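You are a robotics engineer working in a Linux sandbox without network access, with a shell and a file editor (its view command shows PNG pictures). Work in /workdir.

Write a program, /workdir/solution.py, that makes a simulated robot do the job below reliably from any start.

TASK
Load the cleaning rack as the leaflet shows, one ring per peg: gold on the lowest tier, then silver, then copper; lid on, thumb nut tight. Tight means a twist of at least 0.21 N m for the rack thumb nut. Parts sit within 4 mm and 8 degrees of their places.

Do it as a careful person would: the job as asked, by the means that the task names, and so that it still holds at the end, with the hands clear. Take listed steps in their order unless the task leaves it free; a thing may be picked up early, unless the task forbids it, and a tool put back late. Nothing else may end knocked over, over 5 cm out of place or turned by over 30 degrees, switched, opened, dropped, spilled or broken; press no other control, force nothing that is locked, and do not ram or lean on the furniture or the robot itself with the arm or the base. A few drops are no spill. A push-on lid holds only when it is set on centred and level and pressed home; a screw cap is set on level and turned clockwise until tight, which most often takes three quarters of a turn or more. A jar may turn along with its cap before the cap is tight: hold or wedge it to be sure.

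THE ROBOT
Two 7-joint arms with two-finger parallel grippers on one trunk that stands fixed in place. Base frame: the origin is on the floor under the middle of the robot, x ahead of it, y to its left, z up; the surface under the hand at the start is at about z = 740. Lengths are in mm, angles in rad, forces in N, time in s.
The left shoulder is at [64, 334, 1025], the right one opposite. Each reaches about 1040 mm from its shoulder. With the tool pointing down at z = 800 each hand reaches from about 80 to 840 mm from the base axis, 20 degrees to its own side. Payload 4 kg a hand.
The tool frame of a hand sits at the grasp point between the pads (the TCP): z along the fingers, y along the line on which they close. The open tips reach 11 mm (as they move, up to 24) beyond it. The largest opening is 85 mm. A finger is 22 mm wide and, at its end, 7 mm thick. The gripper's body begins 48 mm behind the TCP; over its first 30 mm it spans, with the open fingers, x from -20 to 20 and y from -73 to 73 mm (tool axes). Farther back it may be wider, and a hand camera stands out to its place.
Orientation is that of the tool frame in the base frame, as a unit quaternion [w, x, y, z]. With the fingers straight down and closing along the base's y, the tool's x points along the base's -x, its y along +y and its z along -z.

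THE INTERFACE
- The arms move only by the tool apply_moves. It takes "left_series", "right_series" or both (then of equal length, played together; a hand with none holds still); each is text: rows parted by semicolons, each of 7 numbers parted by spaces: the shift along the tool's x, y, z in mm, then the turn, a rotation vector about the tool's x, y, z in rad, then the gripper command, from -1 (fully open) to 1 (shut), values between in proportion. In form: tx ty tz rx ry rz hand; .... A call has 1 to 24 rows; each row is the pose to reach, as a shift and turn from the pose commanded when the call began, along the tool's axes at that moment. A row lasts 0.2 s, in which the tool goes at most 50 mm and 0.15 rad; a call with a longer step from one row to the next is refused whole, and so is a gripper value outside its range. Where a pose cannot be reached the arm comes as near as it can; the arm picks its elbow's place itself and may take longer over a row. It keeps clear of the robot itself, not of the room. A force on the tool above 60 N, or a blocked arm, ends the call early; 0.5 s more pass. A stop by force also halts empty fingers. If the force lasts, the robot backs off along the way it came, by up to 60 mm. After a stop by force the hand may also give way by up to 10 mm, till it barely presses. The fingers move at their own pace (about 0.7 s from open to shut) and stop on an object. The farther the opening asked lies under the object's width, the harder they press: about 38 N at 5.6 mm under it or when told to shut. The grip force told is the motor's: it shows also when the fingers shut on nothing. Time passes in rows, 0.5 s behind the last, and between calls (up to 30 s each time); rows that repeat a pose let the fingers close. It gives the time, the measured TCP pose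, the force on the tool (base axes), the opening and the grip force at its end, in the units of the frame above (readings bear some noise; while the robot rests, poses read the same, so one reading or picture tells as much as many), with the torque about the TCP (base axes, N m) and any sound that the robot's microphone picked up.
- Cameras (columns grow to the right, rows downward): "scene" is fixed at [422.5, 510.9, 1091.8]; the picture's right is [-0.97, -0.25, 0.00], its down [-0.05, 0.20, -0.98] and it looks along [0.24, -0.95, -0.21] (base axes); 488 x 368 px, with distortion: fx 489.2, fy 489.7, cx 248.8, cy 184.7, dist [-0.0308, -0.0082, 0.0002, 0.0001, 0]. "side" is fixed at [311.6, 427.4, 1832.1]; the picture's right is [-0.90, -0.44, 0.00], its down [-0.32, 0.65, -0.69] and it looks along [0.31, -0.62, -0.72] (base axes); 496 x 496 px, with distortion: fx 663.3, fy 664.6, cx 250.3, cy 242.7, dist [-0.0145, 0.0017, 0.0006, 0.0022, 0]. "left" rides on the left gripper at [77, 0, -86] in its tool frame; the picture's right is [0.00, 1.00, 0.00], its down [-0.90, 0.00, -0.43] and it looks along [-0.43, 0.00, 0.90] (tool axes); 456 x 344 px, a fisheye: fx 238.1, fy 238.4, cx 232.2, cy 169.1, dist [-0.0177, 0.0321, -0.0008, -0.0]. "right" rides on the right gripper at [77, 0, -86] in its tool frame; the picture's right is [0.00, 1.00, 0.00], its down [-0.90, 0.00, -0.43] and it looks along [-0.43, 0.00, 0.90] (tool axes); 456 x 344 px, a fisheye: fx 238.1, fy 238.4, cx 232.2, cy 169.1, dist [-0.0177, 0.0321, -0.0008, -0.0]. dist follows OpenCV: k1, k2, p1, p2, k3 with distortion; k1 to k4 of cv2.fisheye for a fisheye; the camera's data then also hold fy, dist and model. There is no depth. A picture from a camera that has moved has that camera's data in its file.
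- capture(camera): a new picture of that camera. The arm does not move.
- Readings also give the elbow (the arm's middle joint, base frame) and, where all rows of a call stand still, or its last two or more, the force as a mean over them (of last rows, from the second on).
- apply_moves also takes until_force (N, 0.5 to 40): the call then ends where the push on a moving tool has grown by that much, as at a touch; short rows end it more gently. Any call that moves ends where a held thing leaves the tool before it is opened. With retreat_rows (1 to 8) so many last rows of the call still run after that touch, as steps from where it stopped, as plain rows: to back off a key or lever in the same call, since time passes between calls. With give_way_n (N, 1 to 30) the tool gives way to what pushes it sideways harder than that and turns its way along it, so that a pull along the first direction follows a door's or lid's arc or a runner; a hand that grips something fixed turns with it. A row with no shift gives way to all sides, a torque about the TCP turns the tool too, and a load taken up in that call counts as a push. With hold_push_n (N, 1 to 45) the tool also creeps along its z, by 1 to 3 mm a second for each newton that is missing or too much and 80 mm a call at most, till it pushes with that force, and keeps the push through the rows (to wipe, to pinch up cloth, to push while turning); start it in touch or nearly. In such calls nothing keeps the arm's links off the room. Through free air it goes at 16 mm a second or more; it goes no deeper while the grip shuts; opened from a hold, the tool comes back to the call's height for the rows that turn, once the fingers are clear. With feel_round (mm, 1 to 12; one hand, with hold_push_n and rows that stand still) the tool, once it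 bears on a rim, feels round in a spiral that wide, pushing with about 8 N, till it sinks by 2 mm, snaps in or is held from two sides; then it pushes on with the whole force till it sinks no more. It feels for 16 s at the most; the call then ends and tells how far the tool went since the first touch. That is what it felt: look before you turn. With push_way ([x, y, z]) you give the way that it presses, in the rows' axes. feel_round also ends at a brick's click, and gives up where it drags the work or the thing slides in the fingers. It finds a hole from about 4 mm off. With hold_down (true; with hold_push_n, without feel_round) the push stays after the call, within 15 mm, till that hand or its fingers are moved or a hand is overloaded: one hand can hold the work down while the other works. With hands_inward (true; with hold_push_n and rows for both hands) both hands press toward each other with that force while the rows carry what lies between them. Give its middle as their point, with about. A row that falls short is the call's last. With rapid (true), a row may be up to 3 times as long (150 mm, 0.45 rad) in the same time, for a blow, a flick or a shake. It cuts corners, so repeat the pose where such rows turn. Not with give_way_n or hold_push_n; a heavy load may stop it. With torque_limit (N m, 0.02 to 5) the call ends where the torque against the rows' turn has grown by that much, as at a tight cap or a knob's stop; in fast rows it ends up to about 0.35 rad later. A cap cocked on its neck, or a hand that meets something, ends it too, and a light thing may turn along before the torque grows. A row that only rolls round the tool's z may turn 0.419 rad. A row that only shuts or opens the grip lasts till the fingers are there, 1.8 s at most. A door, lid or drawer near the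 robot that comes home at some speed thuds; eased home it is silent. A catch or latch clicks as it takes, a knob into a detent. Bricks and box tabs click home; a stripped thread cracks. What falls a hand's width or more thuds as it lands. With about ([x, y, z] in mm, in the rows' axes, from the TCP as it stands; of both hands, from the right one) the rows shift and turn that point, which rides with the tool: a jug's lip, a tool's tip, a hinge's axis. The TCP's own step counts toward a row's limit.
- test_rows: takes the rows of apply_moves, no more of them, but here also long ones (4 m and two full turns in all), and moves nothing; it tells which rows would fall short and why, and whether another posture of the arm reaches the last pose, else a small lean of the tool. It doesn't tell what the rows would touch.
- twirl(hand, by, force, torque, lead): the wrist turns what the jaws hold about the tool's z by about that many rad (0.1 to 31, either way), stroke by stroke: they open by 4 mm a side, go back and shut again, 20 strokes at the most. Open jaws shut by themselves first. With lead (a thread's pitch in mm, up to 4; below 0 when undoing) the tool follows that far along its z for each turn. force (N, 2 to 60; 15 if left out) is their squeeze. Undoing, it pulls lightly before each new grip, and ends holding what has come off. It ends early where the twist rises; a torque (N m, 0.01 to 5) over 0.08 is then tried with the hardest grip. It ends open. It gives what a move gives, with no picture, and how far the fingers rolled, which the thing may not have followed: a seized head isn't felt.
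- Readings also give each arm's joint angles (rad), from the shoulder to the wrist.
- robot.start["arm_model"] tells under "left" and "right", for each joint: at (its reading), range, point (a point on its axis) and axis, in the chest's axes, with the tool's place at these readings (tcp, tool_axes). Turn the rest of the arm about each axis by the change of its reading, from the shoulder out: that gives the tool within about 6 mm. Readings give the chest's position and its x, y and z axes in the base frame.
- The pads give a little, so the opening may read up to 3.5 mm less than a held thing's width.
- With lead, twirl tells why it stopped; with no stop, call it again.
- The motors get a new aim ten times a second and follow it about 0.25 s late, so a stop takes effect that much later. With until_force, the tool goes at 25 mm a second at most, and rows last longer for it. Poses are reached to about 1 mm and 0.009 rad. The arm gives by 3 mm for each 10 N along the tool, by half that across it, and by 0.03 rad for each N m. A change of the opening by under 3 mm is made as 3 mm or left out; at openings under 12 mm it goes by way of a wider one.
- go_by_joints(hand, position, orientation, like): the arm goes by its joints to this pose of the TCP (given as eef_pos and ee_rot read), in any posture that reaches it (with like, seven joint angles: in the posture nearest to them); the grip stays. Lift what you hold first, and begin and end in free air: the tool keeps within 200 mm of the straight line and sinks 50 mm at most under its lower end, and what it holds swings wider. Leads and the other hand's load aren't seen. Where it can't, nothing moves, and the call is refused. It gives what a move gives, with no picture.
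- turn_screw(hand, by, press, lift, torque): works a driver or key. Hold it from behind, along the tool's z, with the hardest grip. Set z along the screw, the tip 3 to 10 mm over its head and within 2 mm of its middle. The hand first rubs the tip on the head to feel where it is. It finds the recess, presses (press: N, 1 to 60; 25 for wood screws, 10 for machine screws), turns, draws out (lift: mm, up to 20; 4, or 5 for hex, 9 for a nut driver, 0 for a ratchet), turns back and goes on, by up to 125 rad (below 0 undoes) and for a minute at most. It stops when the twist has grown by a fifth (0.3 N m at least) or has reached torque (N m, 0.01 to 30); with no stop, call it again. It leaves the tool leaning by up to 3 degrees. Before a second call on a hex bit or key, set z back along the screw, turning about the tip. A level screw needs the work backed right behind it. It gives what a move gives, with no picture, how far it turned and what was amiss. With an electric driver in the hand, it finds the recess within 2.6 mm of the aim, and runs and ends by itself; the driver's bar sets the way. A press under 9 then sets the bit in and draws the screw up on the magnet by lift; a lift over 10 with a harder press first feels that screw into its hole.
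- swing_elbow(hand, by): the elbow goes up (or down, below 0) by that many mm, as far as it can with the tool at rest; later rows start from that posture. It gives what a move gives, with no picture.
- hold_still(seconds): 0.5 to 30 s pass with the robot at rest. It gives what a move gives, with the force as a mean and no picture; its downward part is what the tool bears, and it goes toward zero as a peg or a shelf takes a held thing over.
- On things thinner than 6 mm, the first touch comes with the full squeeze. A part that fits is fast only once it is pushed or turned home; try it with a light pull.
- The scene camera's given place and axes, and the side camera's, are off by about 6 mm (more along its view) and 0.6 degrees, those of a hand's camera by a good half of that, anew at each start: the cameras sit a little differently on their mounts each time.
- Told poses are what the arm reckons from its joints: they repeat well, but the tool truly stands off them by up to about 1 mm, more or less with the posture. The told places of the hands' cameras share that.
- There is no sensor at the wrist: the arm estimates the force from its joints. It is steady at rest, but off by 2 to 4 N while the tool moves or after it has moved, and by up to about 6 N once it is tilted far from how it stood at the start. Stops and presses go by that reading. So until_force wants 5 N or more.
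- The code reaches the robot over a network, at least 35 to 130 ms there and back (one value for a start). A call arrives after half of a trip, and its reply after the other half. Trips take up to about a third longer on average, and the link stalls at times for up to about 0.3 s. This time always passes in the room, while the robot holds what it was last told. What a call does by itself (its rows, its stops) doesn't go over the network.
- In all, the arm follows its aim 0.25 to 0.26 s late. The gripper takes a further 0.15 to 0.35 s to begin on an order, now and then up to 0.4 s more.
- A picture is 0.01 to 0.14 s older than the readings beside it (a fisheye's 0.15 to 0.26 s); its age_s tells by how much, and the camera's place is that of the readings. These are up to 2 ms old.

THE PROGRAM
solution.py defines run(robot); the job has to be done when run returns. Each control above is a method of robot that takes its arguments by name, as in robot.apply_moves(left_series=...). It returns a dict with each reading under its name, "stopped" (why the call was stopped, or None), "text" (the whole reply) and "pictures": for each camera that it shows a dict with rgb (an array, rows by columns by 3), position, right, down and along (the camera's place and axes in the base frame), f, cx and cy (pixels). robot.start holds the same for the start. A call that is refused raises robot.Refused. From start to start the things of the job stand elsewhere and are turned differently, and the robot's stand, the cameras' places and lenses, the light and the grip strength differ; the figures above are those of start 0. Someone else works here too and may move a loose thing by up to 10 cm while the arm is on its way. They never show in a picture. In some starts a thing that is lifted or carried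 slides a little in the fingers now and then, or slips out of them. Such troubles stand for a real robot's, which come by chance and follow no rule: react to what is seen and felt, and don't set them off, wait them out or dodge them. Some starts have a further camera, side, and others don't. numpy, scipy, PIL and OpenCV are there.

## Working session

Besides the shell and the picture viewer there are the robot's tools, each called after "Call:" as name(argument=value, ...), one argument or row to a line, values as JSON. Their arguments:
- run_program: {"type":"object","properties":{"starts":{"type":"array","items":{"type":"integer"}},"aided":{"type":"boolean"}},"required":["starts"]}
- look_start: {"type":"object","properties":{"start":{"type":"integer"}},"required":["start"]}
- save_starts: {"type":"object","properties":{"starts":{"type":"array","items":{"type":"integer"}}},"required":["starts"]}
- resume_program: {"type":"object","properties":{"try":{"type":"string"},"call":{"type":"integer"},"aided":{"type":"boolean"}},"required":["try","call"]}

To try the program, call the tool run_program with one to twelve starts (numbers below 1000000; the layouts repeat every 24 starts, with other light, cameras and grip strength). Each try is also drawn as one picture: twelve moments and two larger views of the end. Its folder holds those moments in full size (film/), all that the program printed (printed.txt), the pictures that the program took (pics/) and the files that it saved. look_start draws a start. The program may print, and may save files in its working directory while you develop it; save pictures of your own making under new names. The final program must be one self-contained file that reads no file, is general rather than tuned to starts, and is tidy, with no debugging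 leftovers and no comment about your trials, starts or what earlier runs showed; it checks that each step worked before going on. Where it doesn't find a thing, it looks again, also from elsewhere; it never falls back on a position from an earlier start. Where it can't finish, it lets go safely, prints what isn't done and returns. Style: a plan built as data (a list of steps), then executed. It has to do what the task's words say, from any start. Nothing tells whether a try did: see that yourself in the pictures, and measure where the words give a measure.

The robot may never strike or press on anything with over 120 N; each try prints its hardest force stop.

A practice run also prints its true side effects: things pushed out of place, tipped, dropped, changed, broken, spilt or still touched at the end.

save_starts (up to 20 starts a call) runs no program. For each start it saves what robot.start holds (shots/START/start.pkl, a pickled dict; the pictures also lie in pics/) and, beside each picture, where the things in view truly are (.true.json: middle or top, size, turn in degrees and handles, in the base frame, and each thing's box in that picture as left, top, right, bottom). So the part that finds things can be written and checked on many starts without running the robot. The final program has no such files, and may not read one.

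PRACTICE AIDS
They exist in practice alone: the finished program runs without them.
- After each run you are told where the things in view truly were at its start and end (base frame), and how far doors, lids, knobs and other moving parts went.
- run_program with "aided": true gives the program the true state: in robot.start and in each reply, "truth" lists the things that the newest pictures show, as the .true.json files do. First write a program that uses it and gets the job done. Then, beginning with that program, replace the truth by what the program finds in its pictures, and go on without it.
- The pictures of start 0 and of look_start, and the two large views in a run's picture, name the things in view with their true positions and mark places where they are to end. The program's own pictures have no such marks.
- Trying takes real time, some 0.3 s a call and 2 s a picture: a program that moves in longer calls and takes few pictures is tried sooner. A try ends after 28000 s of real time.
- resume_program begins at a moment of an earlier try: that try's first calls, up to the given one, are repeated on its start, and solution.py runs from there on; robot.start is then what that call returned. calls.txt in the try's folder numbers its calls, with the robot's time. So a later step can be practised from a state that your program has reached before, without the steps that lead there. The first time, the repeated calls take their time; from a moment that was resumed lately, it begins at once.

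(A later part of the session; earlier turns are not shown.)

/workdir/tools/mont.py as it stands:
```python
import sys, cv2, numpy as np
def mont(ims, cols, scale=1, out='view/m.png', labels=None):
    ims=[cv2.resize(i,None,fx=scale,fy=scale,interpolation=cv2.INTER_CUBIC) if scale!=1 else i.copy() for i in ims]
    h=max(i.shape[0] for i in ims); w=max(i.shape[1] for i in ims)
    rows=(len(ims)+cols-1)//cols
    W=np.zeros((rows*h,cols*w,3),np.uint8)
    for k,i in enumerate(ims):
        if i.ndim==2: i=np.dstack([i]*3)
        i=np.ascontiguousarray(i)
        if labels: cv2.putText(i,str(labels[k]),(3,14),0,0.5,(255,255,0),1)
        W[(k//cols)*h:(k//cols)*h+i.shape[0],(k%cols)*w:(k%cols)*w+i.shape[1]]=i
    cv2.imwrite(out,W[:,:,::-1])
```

```bash
cd /workdir; sed -n 1,330p src/f_job.py
```

```text
class Job:
    def __init__(self, robot):
        self.robot, self.hand = robot, Hand(robot)
        self.loose, self.posts, self.surveys = [], [], 0
        self.rack, self.rod, self.layers, self.free_pegs, self.nut_on = None, None, 0, [], False
        self.load = None  # the part in the hand, with its place in tool axes and its turn from the heading
        self.turn_below, self.turns, self.tightness, self.attempt = 0.0, 0.0, 0.0, 0

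    # Looking

    def remaining(self, name):
        tiers = min(self.layers, 3)
        used = {'tier': tiers, 'lid': self.layers - tiers, 'nut': self.nut_on, 'ring': 3 * tiers - len(self.free_pegs)}
        return KINDS[name].count - used[name] - (self.load is not None and self.load.kind == name)

    def survey(self):
        """Finds the rack and the loose parts, from other viewpoints each time."""
        shift, swing = 35 * spoke(137.0 * self.surveys), 20 * np.sin(2.0 * self.surveys)
        self.surveys += 1
        racks, seen = [], {name: [] for name in KINDS if self.remaining(name) > 0}
        for x, y in ((540, -560), (700, -560), (700, -380), (700, -200), (540, -200), (540, -380)):
            eye = np.array([x, y, 0]) + shift
            view = self.hand.look_from(eye, radial(eye) + swing, 25)
            ahead = eye + 70 * spoke(radial(eye) + swing)
            if not view.mount.any():
                self.gauge(view, ahead)
            racks += spot_rack(view, ahead, 210, self.layers)
            for name in seen:
                seen[name] += KINDS[name].spot(view, at(ahead, KINDS[name].floors[0]), 210)
        lids = merge(seen.get('lid', []))[:1]
        racks = [rack for rack in merge(racks) if all(apart(rack.place, lid.place) > 40 for lid in lids)]
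        if not racks:
            raise Setback('the rack is not in sight')
        self.rack = racks[0]
        heights = np.linspace(TABLE, seat(self.layers), 5)
        self.loose = [part for name in seen for part in merge(
            part for part in seen[name]
            if min(apart(part.at_height(z), self.rack.place) for z in heights) > BASE_RADIUS)[:self.remaining(name) + self.attempt]]
        if self.layers == 0:
            self.posts = [part.place for part in self.loose if part.kind == 'ring'][:KINDS['ring'].count]

    def gauge(self, view, centre):
        """Finds how far along its view the camera sits, from the apparent size of a tier."""
        tier = clearest([tier for z in range(-20, 21, 5) for tier in spot_tiers(view, at(centre, TABLE + z), 160)], 0.5)
        if tier is not None:
            self.hand.mount = np.array([0, 0, tier.place[2] + tier.higher - TABLE, 0, 0, 0])
            view.remount(self.hand.mount)

    def calibrate(self):
        """Finds how the camera sits on the hand from several views of one tier."""
        tier = max((part for part in self.loose if part.kind == 'tier'), default=None,
                   key=lambda part: min(apart(part.place, self.rack.place), 250) - abs(apart(part.place, SHOULDER) - 620) / 4)
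        if tier is None:
            raise Setback('no tier is in sight')
        sightings = []
        for swing, lean, height in ((0, 25, 310), (0, LEAN, 185), (55, 30, 190), (0, 15, 200), (-55, 30, 190)):
            view = self.hand.look_from(tier.place, radial(tier.place) + swing, lean, TABLE + height)
            seen = self.sight(view, tier, 20)
            if seen is None:
                raise Setback('the tier is not where it was')
            rim = seen.place + PLATE / 2 * UP
            sightings.append((view, view.pixel(rim), view.grain(rim)))

        def misses(x):
            return np.concatenate([(view.remount(x[:6]).pixel(at(x[6:], rim[2])) - pixel) * grain / 0.25
                                   for view, pixel, grain in sightings] + [(x[:6] - self.hand.mount) / spread])

        spread = [3, 3, 3, 0.006, 0.006, 0.006]
        fit = least_squares(misses, np.r_[self.hand.mount, rim[:2]], x_scale=[1, 1, 1, 0.01, 0.01, 0.01, 1, 1])
        if np.abs(fit.fun[:-6]).max() > 3:
            raise Setback('the views of the tier disagree')
        self.hand.mount = fit.x[:6]

    def is_stray(self, part):
        """Whether the part has fallen onto the rack."""
        return apart(part.place, self.rack.place) < BASE_RADIUS

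    def floors(self, part):
        return (self.rack.place[2] + PLATE,) if self.is_stray(part) else KINDS[part.kind].floors

    def sight(self, view, part, reach):
        spot = KINDS[part.kind].spot
        return clearest([seen for z in self.floors(part) for seen in spot(view, at(part.place, z), reach)], 0.18)

    def inspect(self, heading=None):
        """Looks straight down on the rack and notes where it stands and what it holds."""
        for _ in range(3):
            near = self.rack.place
            view = self.hand.look_from(near, radial(near) if heading is None else heading, 12)
            tops = ((layers, clearest(spot_rack(view, near, 20, layers), least))
                    for layers, least in ((4, 0.45), (3, 0.35), (2, 0.35), (1, 0.35), (0, 0.25)))
            layers, top = next(((layers, top) for layers, top in tops if top), (None, None))
            if top is None:
                raise Setback('the rack is not where it was')
            self.rack, self.layers = top, layers
            if apart(near, top.place) < 5:
                break
        tips = [tip.place for tip in discs(view, view.rgb, 'rod', at(top.place, ROD_TOP), -1, 2, [ROD_RADIUS])
                if tip.score > 0.3 and apart(tip.place, top.place) < 1.3]
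        nut = clearest([nut for z in (0, THREAD_LENGTH) for nut in spot_nuts(view, at(top.place, seat(4) + z), 4)], 0.35)
        self.nut_on = layers == 4 and nut is not None
        self.rod = nut.place if self.nut_on else tips[0] if tips else top.place
        self.free_pegs, self.loose = [], [part for part in self.loose if not self.is_stray(part)]
        if top.kind == 'tier':
            plate = top.place + PLATE * UP
            self.free_pegs = [peg for peg in self.pegs() if blueness(
                view, peg + (PLATE + RING_HEIGHT) * UP, 9.3, 10.7, 50) > 0.55 * blueness(view, plate, 12, 42)]
            if self.free_pegs:
                self.loose += [ring for ring in spot_rings(view, plate, TIER_RADIUS - 3) if ring.score > 0.25
                               and min(apart(ring.place, peg) for peg in self.pegs()) > 7]

    def pegs(self):
        return list(self.rack.place + PEG_ORBIT * spoke(self.rack.turn + np.array([0, 120, 240])))

    # Planning

    def others(self):
        """What stands round the rack, as upright cylinders (middle, radius, top)."""
        parts = [(part.place, KINDS[part.kind].radius, part.place[2] + KINDS[part.kind].height) for part in self.loose]
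        return parts + [(post, HUB_RADIUS, TABLE + POST_HEIGHT) for post in self.posts]

    def obstacles(self, part, rack):
        """What the hand has to keep clear of when it takes the part, with the rack at that place."""
        rod, top = (rack, ROD_RADIUS, ROD_TOP), seat(self.layers)
        if self.is_stray(part):
            return [rod, (rack, HUB_RADIUS, top)] + [(peg, HUB_RADIUS - 1, peg[2] + PEG_HEIGHT) for peg in self.pegs()]
        return [rod, (rack, BASE_RADIUS, top)] + [thing for thing in self.others() if 12 < apart(thing[0], part.place) < 120]

    def best_grasp(self, part, cost=lambda heading: 0.0, rack=None, least_gap=3, sides=(0,)):
        """The grasp with which the hand gets at the part most freely, or None."""
        things, rated = self.obstacles(part, self.rack.place if rack is None else rack), []
        for swing, side in product(range(-75, 76, 5), sides):
            grasp = grasp_for(part.kind, radial(part.place) + swing, side)
            place, axes = grasp.pose(part.place)
            if within_reach(place, axes) and within_reach(at(place, CRUISE), axes):
                gap = clearance(place, axes, grasp.width + grasp.spread, things)
                if gap > least_gap:
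                    ease = min(gap, 18) - (swing / 30 - 1.5 * np.sin(2 * self.attempt)) ** 2 - cost(grasp.heading)
                    rated.append((ease, grasp))
        return max(rated, key=lambda pair: pair[0])[1] if rated else None

    def free_spots(self, near, radius, things):
        """Places on the mat with that much room round them, the nearest first."""
        spots = level_grid(at(near, TABLE), 240, 5).reshape(-1, 3)
        free = (spots[:, :2] > [570, -560]).all(1) & (spots[:, :2] < [820, -160]).all(1)
        for middle, size, _ in things + [(post, 38, 0) for post in self.posts]:
            free &= np.linalg.norm((spots - middle)[:, :2], axis=1) > radius + size
        return sorted(spots[free], key=lambda spot: apart(spot, near))

    def heading_for(self, turn_in_hand, name):
        """Heading over the rack that lines a tier's pegs, or the lid's holes, up with the pegs below."""
        ahead = radial(self.rack.place)
        aim = self.rack.turn if self.layers else ahead
        return ahead + {'tier': wrap(aim - turn_in_hand - ahead, 120), 'lid': wrap(aim - turn_in_hand - ahead, 60)}.get(name, 0)

    def swing_to(self, point):
        """Heading that faces the rod across the point, counted from straight ahead."""
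        return wrap(bearing(self.rack.place - point) - radial(self.rack.place))

    def nearest_peg(self):
        return min(map(self.swing_to, self.free_pegs), key=abs)

    # Handling

    def pinch(self, point, grasp, leeway=0.0):
        """Takes hold at the point, or within the leeway above it; gives how much higher the fingers touched down."""
        hand, (place, axes), higher = self.hand, grasp.pose(point), 0.0
        hand.open(grasp.width + grasp.spread)
        if hand.miss(at(place, hand.place[2]), axes) > 15:
            hand.travel(place + 20 * UP, axes)
        if not hand.lower(hand.place[2] - place[2], 5, 10, place - hand.place):
            higher = hand.place[2] - place[2]
            if higher > leeway:
                raise Setback('the fingers met something')
            hand.go((hand.place + UP, axes))
        hand.open(0)
        if abs(hand.opening - grasp.width) > 3:
            raise Setback('the grip missed')
        return higher

    def let_go(self, spread=14):
        self.hand.open(min(self.hand.opening + spread, 85))
        self.load = None
        self.hand.rise()

    def is_real(self, part):
        """Looks at a part from afar again; a doubtful one has to show where its lines of sight cross."""
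        ahead = radial(part.place)
        seen = self.sight(self.hand.look_from(part.place - 70 * spoke(ahead), ahead, 25), part, 20)
        if part.score < 0.5:
            if seen is None or min(apart(seen.at_height(z), part.at_height(z)) for z in self.floors(part)) > 6:
                return False
        elif seen is None:
            raise Setback(f'the {part.kind} is not where it was')
        part.place = seen.place
        return True

    def pinpoint(self, part, grasp):
        """Looks at a loose part from just above it with the hand open; tells whether it is there."""
        hand, floors = self.hand, self.floors(part)
        hand.grip = 1 - 2 * (KINDS[part.kind].width + 14) / 85
        if not self.is_stray(part) and not self.is_real(part):
            return False
        hand.travel(*replace(grasp, aside=0.0).pose(at(part.place, floors[0] + 34)))
        seen = self.sight(hand.look(), part, 10)
        if seen is None:
            return False
        z = seen.place[2] + seen.higher
        z = next((floor for floor in floors if -3.5 < z - floor < 5), max(z, floors[-1]))
        part.place, part.turn, part.metal = seen.at_height(z), seen.turn, seen.metal
        return True

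    def fetch(self, name, metal=None):
        """Picks up a loose part, unless the hand holds one; a ring in a tight place is first moved into the open."""
        if self.load is not None:
            return
        hand, ahead = self.hand, radial(self.rack.place)
        for part in sorted((part for part in self.loose if part.kind == name), key=lambda part: (
                not self.is_stray(part), part.metal != metal, apart(part.place, self.rack.place) if name == 'tier' else -part.score)):
            grasp = self.best_grasp(part, lambda heading: ((self.heading_for(part.turn - heading, name) - ahead) / 30) ** 2)
            if grasp is None and name == 'ring':
                grasp = self.best_grasp(part, least_gap=1.5, sides=(-1, 1))
            if grasp is not None and self.pinpoint(part, grasp) and part.metal == metal:
                higher = self.pinch(part.place, grasp, PAD_HEIGHT + 5)
                underside = part.place + max(higher + min(grasp.height, 0), 0) * UP
                self.loose.remove(part)
                self.load = replace(part, place=hand.axes.T @ (underside - hand.place), turn=part.turn - grasp.heading)
                hand.rise()
                if grasp.aside:
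                    self.put_down()
                return self.fetch(name, metal)
        raise Setback(f'no {metal or "loose"} {name} can be taken')

    def underside(self):
        return self.hand.place + self.hand.axes @ self.load.place

    def regard(self):
        """Looks at the load and notes how it sits in the fingers now; a ring is too small to show its height."""
        hand, view, name = self.hand, self.hand.look(), self.load.kind
        slides = (0,) if name == 'ring' else (0, 6, 12, -6)
        seen = clearest([seen for slide in slides for seen in KINDS[name].spot(view, self.underside() - slide * UP, 8)], 0.18)
        if seen is None:
            self.put_down()
            raise Setback(f'the {name} sits badly in the fingers')
        z, expected = seen.place[2] + seen.higher, self.underside()[2]
        place = seen.at_height(expected if name == 'ring' or abs(z - expected) < 2.5 else z)
        self.load.place, self.load.turn = hand.axes.T @ (place - hand.place), seen.turn - bearing(hand.axes[:, 0])
        return view

    def carry(self, point, heading):
        """Brings the middle of the load's underside to the point, and looks."""
        axes = attitude(heading, LEAN)
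        self.hand.travel(point - axes @ self.load.place, axes)
        return self.regard()

    def put_down(self):
        """Sets the load down on a free spot."""
        hand, things = self.hand, self.others() + [(self.rack.place, BASE_RADIUS, ROD_TOP)]
        near = self.rack.place - 150 * spoke(radial(self.rack.place))
        for spot in self.free_spots(near, max(KINDS[self.load.kind].radius, 30) + 12, things)[::5]:
            part = replace(self.load, place=spot, score=1.0)
            grasp = self.best_grasp(part)
            if grasp is not None:
                axes = attitude(grasp.heading, LEAN)
                hand.travel(spot + 35 * UP - axes @ self.load.place, axes)
                hand.lower(38, 4, 7)
                self.loose.append(replace(part, turn=part.turn + grasp.heading))
                return self.let_go(8)
        raise Setback('there is no room to put the part down')

    def thread(self, rest):
        """Lowers the load over the rod until it rests at that height, and lets go."""
        hand, name = self.hand, self.load.kind
        leeway = 2.5 if name == 'nut' else 4.0

        def gap():
            return self.underside()[2] - rest

        self.inspect(self.heading_for(self.load.turn, name))
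        for _ in range(3):
            heading = self.heading_for(self.load.turn, name)
            self.carry(at(self.rod, CRUISE + (attitude(0, LEAN) @ self.load.place)[2]), heading)
            if abs(wrap(self.heading_for(self.load.turn, name) - heading, 60)) < 2.5:
                break
        hand.lower(self.underside()[2] - ROD_TOP - 5, 5, 10, self.rod - self.underside())
        for _ in range(4):
            for goal, step in ((max(ROD_TOP - 18, rest - 4), 1.2), (rest - 4, 5)):
                if gap() > leeway and self.underside()[2] > goal + 2 and not hand.lower(self.underside()[2] - goal, step, 7):
                    break
            if abs(gap()) > 2.5:
                self.regard()
            if gap() <= leeway:
                self.layers, self.turn_below = self.layers + (name != 'nut'), self.rack.turn
                return self.let_go(16)
            hand.send(np.zeros((2, 6)), hold_push_n=8, feel_round=3, push_way=(hand.axes.T @ -UP).tolist())
        raise Setback(f'the {name} does not go down the rod')

    def recover(self):
        """Frees the hand and takes stock again."""
        hand = self.hand
        if self.load is None or hand.opening < KINDS[self.load.kind].width - 4:
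            self.let_go(10)
        hand.rise()
        hand.unwind()
        self.survey()

    # Steps

    def make_ready(self):
        start = pose_of(self.robot.start, 'left')
        rows = [[*start[1].T @ (place - start[0]), 0, 0, 0, -1] for place, _ in line(start, (LEFT_HOME, start[1]), 40)]
        self.robot.apply_moves(left_series=series(rows))
        self.hand.unwind()

    def stack(self, layers):
        self.fetch('lid' if layers == 4 else 'tier')
        self.thread(seat(layers - 1))

    def has_layers(self, layers):
        self.inspect()
        return self.layers == layers

    def turn_top(self, angle):
        """Turns the top layer on the rod by its hub."""
        hand = self.hand
        hub = self.rack.place + (KINDS[self.rack.kind].grip + 2) * UP
        headings = radial(hub) + np.linspace(-angle / 2, angle / 2, 21)
        self.pinch(hub, Grasp(headings[0], 2 * HUB_RADIUS))
```

```bash
cd /workdir; sed -n 330,450p src/f_job.py; cat src/g_plan.py; cat src/e_bench.py
```

```text
        self.pinch(hub, Grasp(headings[0], 2 * HUB_RADIUS))
        grip = hand.axes.T @ (at(hub, hand.place[2]) - hand.place)
        path = [(at(hub, hand.place[2] + 1.5) - attitude(h, LEAN) @ grip, attitude(h, LEAN)) for h in headings]
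        hand.go(*path, (path[-1][0] - 1.5 * UP, path[-1][1]))
        self.let_go()
        self.inspect()

    def line_up(self):
        """Turns the top layer in line with the tier under it."""
        for _ in range(2 if self.layers > 1 else 0):
            off = wrap(self.turn_below - self.rack.turn, 120 if self.rack.kind == 'tier' else 60)
            if abs(off) > 4:
                self.turn_top(off)

    def bring_forward(self, swing):
        """Turns the top tier by a third if the hand would have to swing round that far."""
        if abs(swing) > 75:
            if self.load is not None:
                self.put_down()
            self.turn_top(-120 * np.sign(swing))

    def load_peg(self, metal, _):
        stray = clearest(filter(self.is_stray, self.loose))
        self.bring_forward(self.nearest_peg() if stray is None else self.swing_to(stray.place))
        self.fetch('ring', metal)
        self.inspect(radial(self.rack.place) + np.clip(self.nearest_peg(), -75, 75))
        if abs(self.nearest_peg()) > 80:
            self.put_down()
            raise Setback('no free peg is within reach')
        heading = radial(self.rack.place) + self.nearest_peg()
        view = self.carry(self.rack.place - PEG_ORBIT * spoke(heading) + (PLATE + 28) * UP, heading)
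        tier = clearest(spot_tiers(view, self.rack.place, 6), 0.25)
        if tier is None:
            raise Setback('the rack is not where it was')
        peg = tier.place + PEG_ORBIT * spoke(heading + 180 + wrap(tier.turn - heading - 180, 120))
        self.hand.lower(23, 3, 7, peg - self.underside())
        if self.underside()[2] > tier.place[2] + PEG_HEIGHT - 6:
            raise Setback('the ring does not go down the peg')
        self.let_go(9)

    def has_rings(self, _, count):
        self.inspect()
        return 3 - len(self.free_pegs) >= count

    def suits(self, place, margin=0):
        """Whether an upright hand reaches a rack at that place, and the rack does not shield the nut."""
        return apart(place, SHOULDER) < 686 - margin and all(
            self.best_grasp(nut, rack=place, least_gap=4 + margin) is not None for nut in self.loose if nut.kind == 'nut')

    def make_room(self):
        """Carries the rack by its rod to the nearest place that suits."""
        if self.suits(self.rod):
            return
        hand, spots = self.hand, self.free_spots(self.rod, BASE_RADIUS + 2, self.others())
        spot = next((spot for spot in spots if self.suits(spot, 5)), None)
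        if spot is None:
            raise Setback('there is no room for the rack')
        self.pinch(at(self.rod, seat(4) + 2), Grasp(radial(self.rod), 2 * ROD_RADIUS))
        lifted = hand.place + 14 * UP
        hand.follow((lifted, hand.axes), (lifted, hand.axes), (lifted + at(spot - self.rod, 0), hand.axes), step=5)
        hand.lower(15, 2, 7)
        self.let_go()
        self.rack.place = at(spot, self.rack.place[2])
        self.inspect()
        if not self.suits(self.rod):
            raise Setback('the rack did not come along')

    def start_nut(self):
        if self.load is None:
            self.make_room()
        self.fetch('nut')
        self.thread(seat(4) + THREAD_LENGTH)
        self.turns = 0.0

    def has_nut(self):
        self.inspect()
        return self.nut_on

    def stroke(self, idle):
        """Turns the gripped nut till the wrist runs out, the fingers slip or the twist stays high; gives that twist."""
        hand, floor, twists = self.hand, self.hand.place[2] - 7, [0.0] * 5
        hand.send(np.zeros((4, 6)), hold_push_n=PRESS)
        while hand.joints[6] > -2.2 and hand.place[2] > floor and np.mean(twists[-5:]) < 1.5 * TIGHT:
            free_run = min(2 * np.pi * (THREAD_LENGTH / PITCH - 0.4 - self.turns), hand.joints[6] + 2.3, 4.5)
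            angle = 0.035 if np.mean(twists[-2:]) > 0.6 * TIGHT else max(free_run, 0.17)
            hand.roll(angle, hold_push_n=PRESS)
            if hand.stopped:
                raise Setback(hand.stopped)
            self.turns += angle / (2 * np.pi)
            twists.append(hand.twist - idle)
        return np.mean(twists[-5:])

    def tighten(self):
        """Screws the nut down in strokes, pressing on it so that the rack does not turn along.

        The twist is taken twice: against the idle hand, and as its drop when the fingers open."""
        hand, height, idle = self.hand, seat(4) + 28, []
        hand.open(45)
        hand.travel(at(self.rod, height), attitude(radial(self.rod), 0))
        for _ in range(14):
            idle.append(hand.twist)
            hand.roll(hand.joints[6] - 2.3, height - hand.place[2], 0.4)
            hand.open(0)
            idle.append(hand.twist)
            if abs(hand.opening - 2 * NUT_RADIUS) > 3:
                raise Setback('the grip missed the nut')
            twist, held = self.stroke(np.mean(idle)), hand.twist
            hand.open(45)
            self.tightness = max(self.tightness, min(twist, held - hand.twist))
            if self.tightness >= SURELY_TIGHT:
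                break
        hand.rise()

    def is_tight(self):
        return self.has_nut() and self.tightness >= (TIGHT if self.attempt > 1 else SURELY_TIGHT)

    def withdraw(self):
        if self.load is not None:
            self.put_down()
        self.let_go()
        self.hand.travel(HOME, attitude(0, 25))


@dataclass(frozen=True)
class Step:
    goal: str
    act: object
    done: object = None
    details: tuple = ()


PLAN = [
    Step('hands ready', Job.make_ready),
    Step('parts found', Job.survey),
    Step('camera calibrated', Job.calibrate),
    Step('parts located', Job.survey),
    *(step for layers, metal in enumerate(('gold', 'silver', 'copper'), 1) for step in (
        Step(f'tier {layers} on the rod', Job.stack, Job.has_layers, (layers,)),
        *(Step(f'{metal} ring {count} on its peg', Job.load_peg, Job.has_rings, (metal, count)) for count in (1, 2, 3)),
        Step(f'tier {layers} in line', Job.line_up))),
    Step('lid on', Job.stack, Job.has_layers, (4,)),
    Step('lid in line', Job.line_up),
    Step('thumb nut on the rod', Job.start_nut, Job.has_nut),
    Step('thumb nut tight', Job.tighten, Job.is_tight),
]
ATTEMPTS = 8


def carry_out(job, step):
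    for job.attempt in range(ATTEMPTS):
        try:
            if job.attempt:
                job.recover()
                if step.done and step.done(job, *step.details):
                    return True
            step.act(job, *step.details)
            if step.done is None or step.done(job, *step.details):
                return True
            raise Setback('the check failed')
        except (Setback, job.robot.Refused) as trouble:
            print(f'{step.goal}: not yet ({trouble})')
    return False


def run(robot):
    job = Job(robot)
    undone = list(PLAN)
    while undone and carry_out(job, undone[0]):
        undone.pop(0)
    try:
        job.withdraw()
    except (Setback, robot.Refused) as trouble:
        print(f'The hand could not withdraw: {trouble}')
    if undone:
        print('Not done: ' + ', '.join(step.goal for step in undone))
    else:
        print(f'The rack is loaded and the nut took {job.tightness:.2f} N m.')


@dataclass(frozen=True)
class Kind:
    spot: object
    count: int
    radius: float
    height: float
    floors: tuple  # heights at which its underside may lie, the usual one first
    grip: float  # height of the fingertips above its underside
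    width: float  # thickness at the grip


KINDS = {
    'tier': Kind(spot_tiers, 3, TIER_RADIUS, TIER_HEIGHT, (TABLE,), 14.0, 2 * HUB_RADIUS),
    'lid': Kind(spot_lids, 1, TIER_RADIUS, LID_HEIGHT, (TABLE,), 5.0, 2 * HUB_RADIUS),
    'nut': Kind(spot_nuts, 1, NUT_RADIUS, NUT_HEIGHT, (TABLE, TABLE + PAD_HEIGHT), 3.0, 2 * NUT_RADIUS),
    'ring': Kind(spot_rings, 9, RING_RADIUS, RING_HEIGHT, (TABLE + POST_HEIGHT, TABLE + PAD_HEIGHT, TABLE), -3.5, 2 * RING_RADIUS),
}


@dataclass(frozen=True)
class Grasp:
    heading: float
    width: float
    height: float = 0.0  # of the fingertips above the point taken
    aside: float = 0.0  # how far to the left of that point they close
    spread: float = 14.0  # how much wider they come down

    def pose(self, point):
        axes = attitude(self.heading, LEAN)
        return point + self.height * UP + self.aside * spoke(self.heading + 90) - axes @ lowest_corner(self.width), axes


def grasp_for(name, heading, side=0):
    """Across the part, or by a ring's wall on that side."""
    if side:
        return Grasp(heading, RING_RADIUS - RING_BORE, 3.0, side * (RING_RADIUS + RING_BORE) / 2, 7.0)
    return Grasp(heading, KINDS[name].width, KINDS[name].grip)


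def seat(layers):
    """Height at which the next part rests on a rack with so many layers."""
    return TABLE + BASE_HEIGHT + TIER_HEIGHT * min(layers, 3) + LID_HEIGHT * (layers == 4)


def spot_rack(view, centre, reach, layers):
    """Sightings of the uppermost layer of a rack with so many layers."""
    spot = (spot_stands, spot_tiers, spot_tiers, spot_tiers, spot_lids)[layers]
    return spot(view, at(centre, seat(layers - 1) if layers else TABLE), reach)


def clearest(sightings, least=0.0):
    return max((part for part in sightings if part.score > least), key=lambda part: part.score, default=None)


def merge(sightings):
    """One part for each cluster of sightings on the bench, the surest first."""
    clusters = []
    for part in sorted(sightings, key=lambda part: -part.score):
        if (part.place[:2] > BENCH[0]).all() and (part.place[:2] < BENCH[1]).all():
            home = next((cluster for cluster in clusters if apart(cluster[0].place, part.place) < 16), None)
            clusters.append([part]) if home is None else home.append(part)
    parts = [replace(cluster[0], score=np.linalg.norm([part.score for part in cluster[:3]])) for cluster in clusters]
    return sorted((part for part in parts if part.score > 0.22), key=lambda part: -part.score)
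```

```bash
cd /workdir; cat src/a_head.py; cat src/d_hand.py; cat src/c_spot.py
```

```text
from dataclasses import dataclass, replace
from itertools import product

import cv2
import numpy as np
from scipy.optimize import least_squares
from scipy.spatial.transform import Rotation

TABLE = 740.0
TIER_RADIUS, TIER_HEIGHT, PLATE = 45.8, 31.0, 3.0
HUB_RADIUS, BORE_RADIUS = 8.0, 4.15
PEG_ORBIT, PEG_HEIGHT = 31.0, 22.5
LID_HEIGHT = 17.0
BASE_RADIUS, BASE_HEIGHT, ROD_RADIUS, ROD_HEIGHT = 48.0, 12.0, 3.5, 134.0
NUT_RADIUS, NUT_HEIGHT, NUT_BORE = 14.6, 18.0, 3.9
RING_RADIUS, RING_BORE, RING_HEIGHT = 11.0, 8.9, 8.0
PAD_HEIGHT, POST_HEIGHT = 8.0, 16.0
TIER_HOLES = [(r, s * a + 120 * k) for r, a in ((27.0, 38.0), (40.0, 32.0)) for s in (-1, 1) for k in range(3)]
LID_HOLES = [(22.0, 60 * k) for k in range(6)] + [(38.0, 15 + 30 * k) for k in range(12)]
ROD_TOP = TABLE + ROD_HEIGHT
THREAD_LENGTH, PITCH = 7.4, 1.25
TIGHT, SURELY_TIGHT = 0.21, 0.26
PRESS = 8.0
BLUE = 0.2  # log of blue over red, above which a thing counts as blue

UP = np.array([0.0, 0.0, 1.0])
CAMERA = np.array([77.0, 0.0, -86.0])
SHOULDER, WRIST = np.array([62.0, -334.0, 1025.0]), 310.0
HOME, LEFT_HOME = np.array([580.0, -350.0, 1000.0]), np.array([370.0, 280.0, 1030.0])
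BENCH = np.array([[495.0, -760.0], [900.0, -20.0]])
CRUISE = ROD_TOP + 71
LEAN = 40.0  # the hand then stays clear of the rod, and its camera looks straight down between the fingers


def turn(vector):
    return Rotation.from_rotvec(vector).as_matrix()


def turn_between(a, b):
    """Rotation vector, in a's axes, that takes attitude a to attitude b."""
    return Rotation.from_matrix(a.T @ b).as_rotvec()


def attitude(heading, lean):
    """Fingers lean from straight down toward the heading, with the camera on top (degrees)."""
    return turn(np.radians(heading) * UP) @ turn([0, -np.radians(lean), 0]) @ np.diag([1.0, -1.0, -1.0])


def spoke(degrees):
    a = np.radians(degrees)
    return np.stack([np.cos(a), np.sin(a), np.zeros_like(a)], -1)


def bearing(vector):
    return np.degrees(np.arctan2(vector[1], vector[0]))


def wrap(angle, period=360.0):
    return (angle + period / 2) % period - period / 2


def at(point, z):
    return np.array([point[0], point[1], z], float)


def apart(a, b):
    return float(np.hypot(a[0] - b[0], a[1] - b[1]))


def tip_reach(opening):
    """How far the fingertips stand beyond the TCP."""
    return np.sqrt(57.15 ** 2 - (opening / 2 - 5) ** 2) - 32.6


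class Setback(Exception):
    """Something did not go as meant."""


def pose_of(reply, side):
    return (np.array(reply[f'{side}_eef_pos'], float),
            Rotation.from_quat(np.roll(reply[f'{side}_ee_rot'], -1)).as_matrix())


def line(start, end, step):
    """Poses from start to end that are close enough together to be rows."""
    shift, twist = end[0] - start[0], turn_between(start[1], end[1])
    count = max(1, int(np.ceil(max(np.linalg.norm(shift) / step, np.linalg.norm(twist) / 0.12))))
    return [(start[0] + shift * k / count, start[1] @ turn(twist * k / count)) for k in range(1, count + 1)]


def series(rows):
    return '; '.join(' '.join(f'{value:.4f}' for value in row) for row in rows)


def radial(point):
    return bearing(point - SHOULDER)


def within_reach(place, axes):
    return 255 < np.linalg.norm(place - WRIST * axes[:, 2] - SHOULDER) < 728


def lowest_corner(width):
    """The lowest point of a leaning hand's fingertips, in tool axes."""
    return np.array([-11.0, 0.0, tip_reach(width)])


def clearance(place, axes, opening, things):
    """Least gap between the hand at this pose and upright cylinders, each (middle, radius, top)."""
    half, tip = opening / 2, tip_reach(opening)
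    boxes = np.array([[(-11, half, tip - 20), (11, half + 10, tip)], [(-11, half, -48), (11, half + 16, tip - 20)],
                      [(-19, half, -48), (19, half + 27, tip - 42)], [(-20, 0, -90), (20, 66, -48)],
                      [(-42, 0, -WRIST), (42, 44, -78)], [(0, 0, -120), (100, 25, -72)]])
    points = np.vstack([at(middle, z) + share * radius * spoke(np.arange(0, 360, 15.0))
                        for middle, radius, top in things for share in (0.5, 1) for z in np.arange(top, TABLE, -8)])
    local = (points - place) @ axes
    local[:, 1] = np.abs(local[:, 1])
    gaps = np.maximum(boxes[:, 0] - local[:, None], local[:, None] - boxes[:, 1])
    return np.linalg.norm(gaps.clip(0), axis=2).min()


class Hand:
    """The right hand, moved in the base frame."""

    def __init__(self, robot):
        self.robot, self.mount, self.grip = robot, np.zeros(6), 0.0
        self.note(robot.start)

    def note(self, reply):
        self.place, self.axes = pose_of(reply, 'right')
        self.opening, self.joints = reply['right_gripper_width'], np.array(reply['right_joint angles'])
        self.twist, self.stopped = reply['right_moment'][2], reply['stopped']

    def send(self, rows, **options):
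        self.note(self.robot.apply_moves(right_series=series([*row, self.grip] for row in rows), **options))

    def miss(self, place, axes):
        return np.linalg.norm(place - self.place) + 100 * np.linalg.norm(turn_between(self.axes, axes))

    def follow(self, *poses, step=40.0, **options):
        """Goes in straight lines through the poses, until something stops it."""
        path = [(self.place, self.axes)]
        for pose in poses:
            path += line(path[-1], pose, step)
        for first in range(1, len(path), 24):
            batch = path[first:first + 24]
            self.send([[*self.axes.T @ (place - self.place), *turn_between(self.axes, axes)] for place, axes in batch], **options)
            if self.stopped or self.miss(*batch[-1]) > 12:
                return

    def go(self, *poses, **options):
        """Follows the poses and comes to rest at the last, which has to be reached."""
        self.follow(*poses, poses[-1], **options)
        if not self.stopped and 3 < self.miss(*poses[-1]) < 25:
            self.follow(poses[-1], poses[-1], **options)
        if self.stopped or self.miss(*poses[-1]) > 5:
            raise Setback(self.stopped or 'the arm fell short')

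    def rise(self):
        if self.place[2] < CRUISE - 3:
            self.go((at(self.place, CRUISE), self.axes))

    def travel(self, place, axes):
        """Up, across above everything, and gently down."""
        self.rise()
        if self.is_wound():
            self.unwind()
        self.go((at(place, max(place[2], CRUISE)), axes))
        if place[2] < CRUISE - 1:
            self.go((place, axes), step=15, until_force=12)

    def lower(self, depth, step, force, shift=(0, 0)):
        """Steps aside by the shift, then sinks until it touches; tells whether it went the whole depth."""
        start, axes = self.place + at(shift, 0), self.axes
        self.follow((start, axes), (start, axes), (start - depth * UP, axes), step=step, until_force=force)
        return self.place[2] < start[2] - depth + 2

    def open(self, opening):
        self.grip = 1 - 2 * opening / 85
        self.send(np.zeros((2, 6)))

    def roll(self, angle, lift=0.0, step=0.2, **options):
        """Lifts, then turns about the fingers."""
        angles = np.linspace(0, angle, int(abs(angle) / step) + 2)[int(lift == 0):]
        self.send([[0, 0, -lift, 0, 0, turned] for turned in angles], **options)

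    def is_wound(self):
        flipped = self.joints[5] < -0.5 and abs(self.joints[4]) > 1.0
        return flipped or np.abs(self.joints[[2, 4, 6]]).max() > 1.8

    def unwind(self):
        """Takes up the plain posture; a flipped wrist is first brought round by a steep lean and a high elbow."""
        plain = dict(hand='right', position=HOME.tolist(), like=[0.0, 0.3, 0.0, 1.8, 0.0, 0.6, 0.0],
                     orientation=np.roll(Rotation.from_matrix(attitude(0, 25)).as_quat(), 1).tolist())
        self.follow((HOME, self.axes))
        try:
            self.note(self.robot.go_by_joints(**plain))
        except self.robot.Refused:
            self.follow((HOME, attitude(0, 60)))
            self.note(self.robot.swing_elbow(hand='right', by=400))
            self.note(self.robot.go_by_joints(**plain))

    def look(self):
        return View(self.robot.capture(camera='right')['pictures']['right'], self.opening, self.mount)

    def look_from(self, point, heading, lean, height=None):
        """A picture from straight above the point, with the hand at cruising height unless a camera height is given."""
        axes = attitude(heading, lean)
        place = at(point, height or 0.0) - axes @ CAMERA
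        self.travel(place if height else at(place, CRUISE), axes)
        return self.look()


@dataclass(eq=False)
class Part:
    kind: str
    place: np.ndarray  # middle of the underside
    score: float
    slant: np.ndarray  # line of sight
    higher: float = 0.0  # how much higher than its place its apparent size puts it
    turn: float = 0.0  # bearing of a peg, or of an inner hole of the lid
    metal: str = None

    def at_height(self, z):
        return self.place + self.slant * (z - self.place[2])


def discs(view, image, kind, centre, rise, reach, radii, count=1):
    """Parts near the centre that show a level circle of that size so far above their underside."""
    found = []
    for guess, edge in find_circles(view, image, centre + rise * UP, reach, radii, count if reach > 2 * max(radii) else 1):
        if edge > 0.25:
            middle, grown, share = fit_circle(view, image, guess, radii)
            score = edge * share * np.exp(-(grown / max(2.0, 3 * view.grain(middle) * (kind == 'ring'))) ** 2)
            higher = grown / (np.mean(radii) + grown) * (view.place[2] - middle[2])
            found.append(Part(kind, middle - rise * UP, score, view.slant(middle), higher))
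    return [part for part in found if part.score > 0.1]


def spot_stands(view, centre, reach):
    return [stand for stand in discs(view, view.rgb, 'stand', centre, BASE_HEIGHT - 0.5, reach, [BASE_RADIUS - 0.8], 6)
            if blueness(view, stand.place + BASE_HEIGHT * UP, 12, 42) < BLUE]


def spot_tiers(view, centre, reach):
    return [replace(tier, turn=peg_bearing(view, tier.place + PLATE * UP))
            for tier in discs(view, view.blue, 'tier', centre, PLATE / 2, reach, [TIER_RADIUS], 4)
            if blueness(view, tier.place + PLATE * UP, 12, 42) > BLUE]


def spot_nuts(view, centre, reach):
    found = []
    for nut in discs(view, view.rgb, 'nut', centre, NUT_HEIGHT - 1, reach, [NUT_RADIUS], 12):
        face, around = (tint(view, nut.place + (NUT_HEIGHT - 1) * UP, *band) for band in ((6, 12), (19, 23)))
        if face.max() < 1.5 * face.min() and face.sum() < 0.65 * around.sum():
            found.append(replace(nut, higher=nut.higher + 1))
    return found


def spot_rings(view, centre, reach):
    found, rise = [], RING_HEIGHT - 0.5
    for ring in discs(view, view.rgb, 'ring', centre, rise, reach, [RING_BORE, RING_RADIUS], 14):
        red, green, blue = tint(view, ring.place + rise * UP, 9.5, 10.5)
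        if blue < 1.7 * red:
            ring.metal = 'silver' if red - blue < 0.38 * red else 'gold' if green - blue > 0.48 * (red - blue) else 'copper'
            ring.score *= 0.45 + 0.55 * ridge(view, ring.place + rise * UP, RING_BORE, RING_RADIUS)
            found.append(ring)
    return found


def spot_lids(view, centre, reach):
    """Finds the lid by its holes and its bore, as its white rim may not stand out from the bench."""
    step = 0.7 * view.grain(centre)
    grid = level_grid(centre + PLATE * UP, reach + TIER_RADIUS, step)
    plan, seen = view.sample(view.grey, grid)
    dots = cv2.morphologyEx(plan, cv2.MORPH_BLACKHAT, np.ones((2 * int(3.5 / step) + 1,) * 2, np.uint8))
    seen = cv2.erode(seen.astype(np.float32), np.ones((5, 5)))
    dots = cv2.GaussianBlur(np.clip(dots - 4, 0, None) / (dots + 20), (0, 0), 0.7 / step) * seen
    edge = int(LID_HOLES[-1][0] / step) + 1
    span = len(grid) - 2 * edge

    def gather(field, angle, inward=0.0):
        corners = (np.round((radius - inward) * spoke(angle + hole)[:2] / step).astype(int) + edge for radius, hole in LID_HOLES)
        return sum(field[row:row + span, column:column + span] for column, row in corners)

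    angles = np.arange(0, 60, 2.5)
    scores = np.stack([(gather(dots, a) - gather(dots, a, 6.0)) / np.maximum(gather(seen, a), 12) for a in angles])
    hub = view.sample(view.grey, grid + (LID_HEIGHT - PLATE) * UP)[0]
    bore = cv2.morphologyEx(hub, cv2.MORPH_BLACKHAT, np.ones((2 * int(7 / step) + 1,) * 2, np.uint8))
    scores += 0.3 * np.clip(cv2.GaussianBlur(bore, (0, 0), 1.5 / step) / 70 - 1.2, 0, 1)[edge:edge + span, edge:edge + span]
    best, row, column = np.unravel_index(scores.argmax(), scores.shape)
    middle, angle = grid[row + edge, column + edge], angles[best]
    for _ in range(3):
        terms, misses = [np.diag([0.05, 0.05, 0.05, 2.0])], [np.zeros(4)]
        for radius, hole in LID_HOLES:
            offsets = grid[row:row + 2 * edge, column:column + 2 * edge] - middle - radius * spoke(angle + hole)
            weight = dots[row:row + 2 * edge, column:column + 2 * edge] ** 2 * (np.linalg.norm(offsets, axis=2) < 3.5)
            trust = np.sqrt(weight.max())
            terms.append(trust * np.c_[np.eye(2), np.radians(radius) * spoke(angle + hole + 90)[:2], radius * spoke(angle + hole)[:2]])
            misses.append(trust * np.tensordot(weight, offsets, 2)[:2] / (weight.sum() + 1e-9))
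        shift = np.linalg.lstsq(np.vstack(terms), np.concatenate(misses), None)[0]
        middle, angle = middle + at(shift, 0), angle + shift[2]
    higher = shift[3] * (view.place[2] - middle[2]) + PLATE / 2
    return [Part('lid', middle - PLATE * UP, float(scores.max()), view.slant(middle), higher, angle)] if scores.max() > 0.1 else []
```

```bash
cd /workdir; cat tools/off.py | head -60; tail -30 runs/032_start1/printed.txt | cut -c1-220; cat src/z_dev.py | head -150 | cut -c1-200
```

```text
import pickle,sys,glob
sys.path.insert(0,'tools')
from mont import mont
for f in sorted(glob.glob('src/[a-y]_*.py')): exec(open(f).read())
np.set_printoptions(precision=2,suppress=True,linewidth=200)
def load(r):
    d=glob.glob(f'runs/{r}')+glob.glob(f'runs/{r}*')
    try: return pickle.load(open(d[0]+'/log.pkl','rb'))
    except FileNotFoundError: pass
    L=[]; f=open(d[0]+'/looks.pkl','rb')
    while True:
        try: l=pickle.load(f)
        except EOFError: return L
        l['pic']['rgb']=cv2.imdecode(l['pic']['rgb'],1); L.append(l)
def vw(l): return View(l['pic'],l['w'],l.get('mount',np.zeros(6)))
def plan(v,c,half=55,step=0.4):
    im,_=v.sample(v.rgb,level_grid(c,half,step)); return np.clip(im,0,255).astype(np.uint8)
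def tr(l,name): return [t for t in l['truth'] if name in t['name']]
silver ring 3 on its peg: not yet (no silver ring can be taken)
silver ring 3 on its peg: not yet (no silver ring can be taken)
silver ring 3 on its peg: not yet (no silver ring can be taken)
silver ring 3 on its peg: not yet (no silver ring can be taken)
silver ring 3 on its peg: not yet (no silver ring can be taken)
silver ring 3 on its peg: not yet (no silver ring can be taken)
silver ring 3 on its peg: not yet (no silver ring can be taken)
silver ring 3 on its peg: not yet (no silver ring can be taken)
Not done: silver ring 3 on its peg, tier 2 in line


import sys, pickle, functools, traceback, time
np.set_printoptions(precision=1, suppress=True, linewidth=220)
DEV = dict(truth=[], clock=0.0, calls=0, depth=0, job=None, looks=0)
DROP = {}
RNG = np.random.default_rng()
KEYS = ('stand', 'tier', 'lid', 'nut', 'ring')


def _fmt(x):
    if isinstance(x, Part):
        t = _near(x)
        e = '' if t is None else ' e%s' % (x.place - at(t['centre'], t['foot_top_z'][0]))
        return '%s%s %.2f h%.1f t%.0f%s' % (x.metal or x.kind, x.place, x.score, x.higher, x.turn, e)
    if isinstance(x, (float, np.floating)): return '%.2f' % x
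    if isinstance(x, (list, tuple)): return '(' + ', '.join(map(_fmt, x)) + ')'
    if isinstance(x, View): return 'v'
    if callable(x): return 'f'
    return str(x)


def _near(p):
    T = [t for t in DEV['truth'] if p.kind in t['name'] and any(k in t['name'] for k in ('rack', 'peg tier', 'plain'))]
    t = min(T, key=lambda t: np.linalg.norm(at(t['centre'], t['foot_top_z'][0]) - p.place), default=None)
    return t if t and apart(t['centre'], p.place) < 25 else None


def log(*a):
    with open('out.txt', 'a') as f:
        print('%5.0f #%d' % (DEV['clock'], DEV['calls']), ' ' * DEV['depth'] + ' '.join(map(_fmt, a)), file=f)


class Proxy:
    def __init__(s, robot):
        s._r = robot; s.start = robot.start; s.Refused = robot.Refused; s.known = {}

    def __getattr__(s, name):
        def call(**kw):
            try:
                j = DEV['job']
                if j is None or j.load is None: DEV['fate'] = None
                elif DEV.get('fate') is None: DEV['fate'] = RNG.uniform(0, 50) if RNG.random() < DROP.get(j.load.kind, 0) else 1e9
                rows = kw.get('right_series', '').split(';')
                moving = name == 'apply_moves' and j.load is not None and any(float(x) for x in rows[-1].split()[:6]) and float(rows[-1].split()[6]) > 0.99
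                if moving and DEV['fate'] < len(rows):
                    k = int(DEV['fate']) + 1; w = j.hand.opening
                    s._r.apply_moves(right_series=';'.join(rows[:k]))
                    s._r.apply_moves(right_series='0 0 0 0 0 0 %.3f' % (1 - 2 * (w + 5) / 85))
                    r = dict(s._r.apply_moves(right_series='0 0 0 0 0 0 1; 0 0 0 0 0 0 1')); r['stopped'] = 'INJECTED drop'; DEV['fate'] = 1e9
                    DEV['calls'] += 2; log('DROP', j.load.kind, 'at', pose_of(r, 'right')[0] + pose_of(r, 'right')[1] @ j.load.place - at(j.rack.place, 740), DEV.get('tag'))
                else:
                    if moving: DEV['fate'] -= len(rows)
                    r = getattr(s._r, name)(**kw)
            except s._r.Refused as e:
                log('REFUSED', name, str(e)[:300]); raise
            DEV['calls'] += 1; DEV['clock'] = r.get('clock', DEV['clock'])
            if name == 'capture':
                DEV['truth'] = r.get('truth') or []
                h = DEV['job'].hand; pic = dict(r['pictures']['right']); pic['rgb'] = cv2.imencode('.png', pic['rgb'])[1]
                with open('looks.pkl', 'ab') as f:
                    pickle.dump(dict(tag=DEV.get('tag'), pic=pic, p=h.place, R=h.axes, w=h.opening, truth=DEV['truth'], mount=h.mount, call=DEV['calls']), f)
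                DEV['looks'] += 1
            else:
                extra = [l[:200] for l in r['text'].split('\n') if l and not l.startswith(('left', 'right_', 'chest', 'clock', 'right joints', 'truth'))]
                p, R = pose_of(r, 'right')
                with open('moves.txt', 'a') as f:
                    print('%6.1f #%d' % (r['clock'], DEV['calls']), DEV.get('tag'), 'n', kw.get('right_series', '').count(';') + 1, p, 'h %.0f l %.0f' % (wrap(bearing(R[:, 0]) - radial(p)), np.degrees
                          'q', np.degrees(r['right_joint angles']).round().astype(int), 'f', np.array(r['right_contact_force']), 'mz', r['right_moment'][2], 'w', r['right_gripper_width'], r['right_gri
                          {k: v for k, v in kw.items() if 'series' not in k and k not in ('push_way', 'like', 'position', 'orientation')} or '', r['stopped'] or '', extra or '', file=f)
                if (r['stopped'] and 'until_force' not in kw) or [l for l in extra if not l.startswith('stopped')]:
                    log('NOTE', r['stopped'] or '', str(extra)[:300])
            return r
        return call


def _trace(cls, name, after=None, show=True):
    fn = getattr(cls, name)

    @functools.wraps(fn)
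    def wrapped(self, *a, **k):
        old = DEV.get('tag'); DEV['tag'] = name if cls is Job and name not in ('sight',) else old
        DEV['depth'] += 1
        try:
            r = fn(self, *a, **k)
        finally:
            DEV['depth'] -= 1; DEV['tag'] = old
        if show: log(name, *(after(self, r, *a) if after else (*a, '->', r)))
        return r
    setattr(cls, name, wrapped)


def _rod(j):
    t = [t for t in DEV['truth'] if 'rack stand' in t['name']]
    return (j.rod - t[0]['centre'])[:2] if t else ''


def _rackstate(j):
    return [(t['name'].split()[-2 if 'ring' in t['name'] else -1], t['foot_top_z'][0], t['yaw'], t['tilt']) for t in DEV['truth'] if apart(t['centre'], j.rack.place) < 40][-4:]


_trace(Job, 'survey', lambda j, r: ('rack', j.rack, [(p.metal or p.kind, int(p.place[0]), int(p.place[1]), round(float(p.score), 1)) for p in j.loose]))
_trace(Job, 'calibrate', lambda j, r: (j.hand.mount[:3], 1000 * j.hand.mount[3:]))
_trace(Job, 'sight', lambda j, r, *a: (r,))
_trace(Job, 'inspect', lambda j, r, *a: ('L', j.layers, j.rack, 'rod', (j.rod - j.rack.place)[:2], 'e', _rod(j), 'free', len(j.free_pegs), 'nut', j.nut_on, *[('STRAY', p) for p in j.loose if j.is_stra
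_trace(Job, 'pinpoint', lambda j, r, p, g: (r, p, 'swing', wrap(g.heading - radial(p.place)), 'wall' * bool(g.aside)))
_trace(Job, 'regard', lambda j, r, *a: (replace(j.load, place=j.underside()), 'hold', j.load.place, 'tilt', (_near(replace(j.load, place=j.underside())) or {}).get('tilt')))
_trace(Job, 'pinch', lambda j, r, *a: (j.hand.opening, 'touched %.1f' % r if r else ''))
_trace(Hand, 'lower', lambda h, r, d, *a: (np.array(a[2])[:2] if a[2:] else '', d, r, 'z', h.place[2]))
for _n in ('put_down', 'recover', 'turn_top', 'make_room', 'thread'): _trace(Job, _n, lambda j, r, *a: ())
for _n in ('stack', 'load_peg', 'start_nut', 'make_ready', 'withdraw', 'line_up'): _trace(Job, _n, show=False)
_trace(Hand, 'unwind', lambda h, r: (np.degrees(h.joints).round(),))
_trace(Job, 'tighten', lambda j, r: ('turns', j.turns, 'tightness', j.tightness))
PLAN = [replace(s, act=getattr(Job, s.act.__name__)) for s in PLAN]
_carry_out, _run, _print, _init = carry_out, run, print, Job.__init__


def _newinit(self, robot):
    _init(self, robot); DEV['job'] = self
    if RESUME: RESUME(self)


Job.__init__ = _newinit


def carry_out(job, step):
    log('==', step.goal)
    with open('states.pkl', 'ab') as f:
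        pickle.dump((step.goal, DEV['calls'], {k: ([vars(p) for p in v] if k == 'loose' else vars(v) if isinstance(v, Part) else v) for k, v in vars(job).items() if k not in ('robot', 'hand')}, job.ha
    return _carry_out(job, step)


def print(*a, **k):
    _print(*a, **k)
    if 'file' not in k: log('PRINT', *a)


def run(robot):
    t = time.process_time()
    try:
        _run(Proxy(robot))
    except Exception:
        log('CRASH', traceback.format_exc()); raise
    log('END looks', DEV['looks'], 'cpu', time.process_time() - t)


RESUME = None
```

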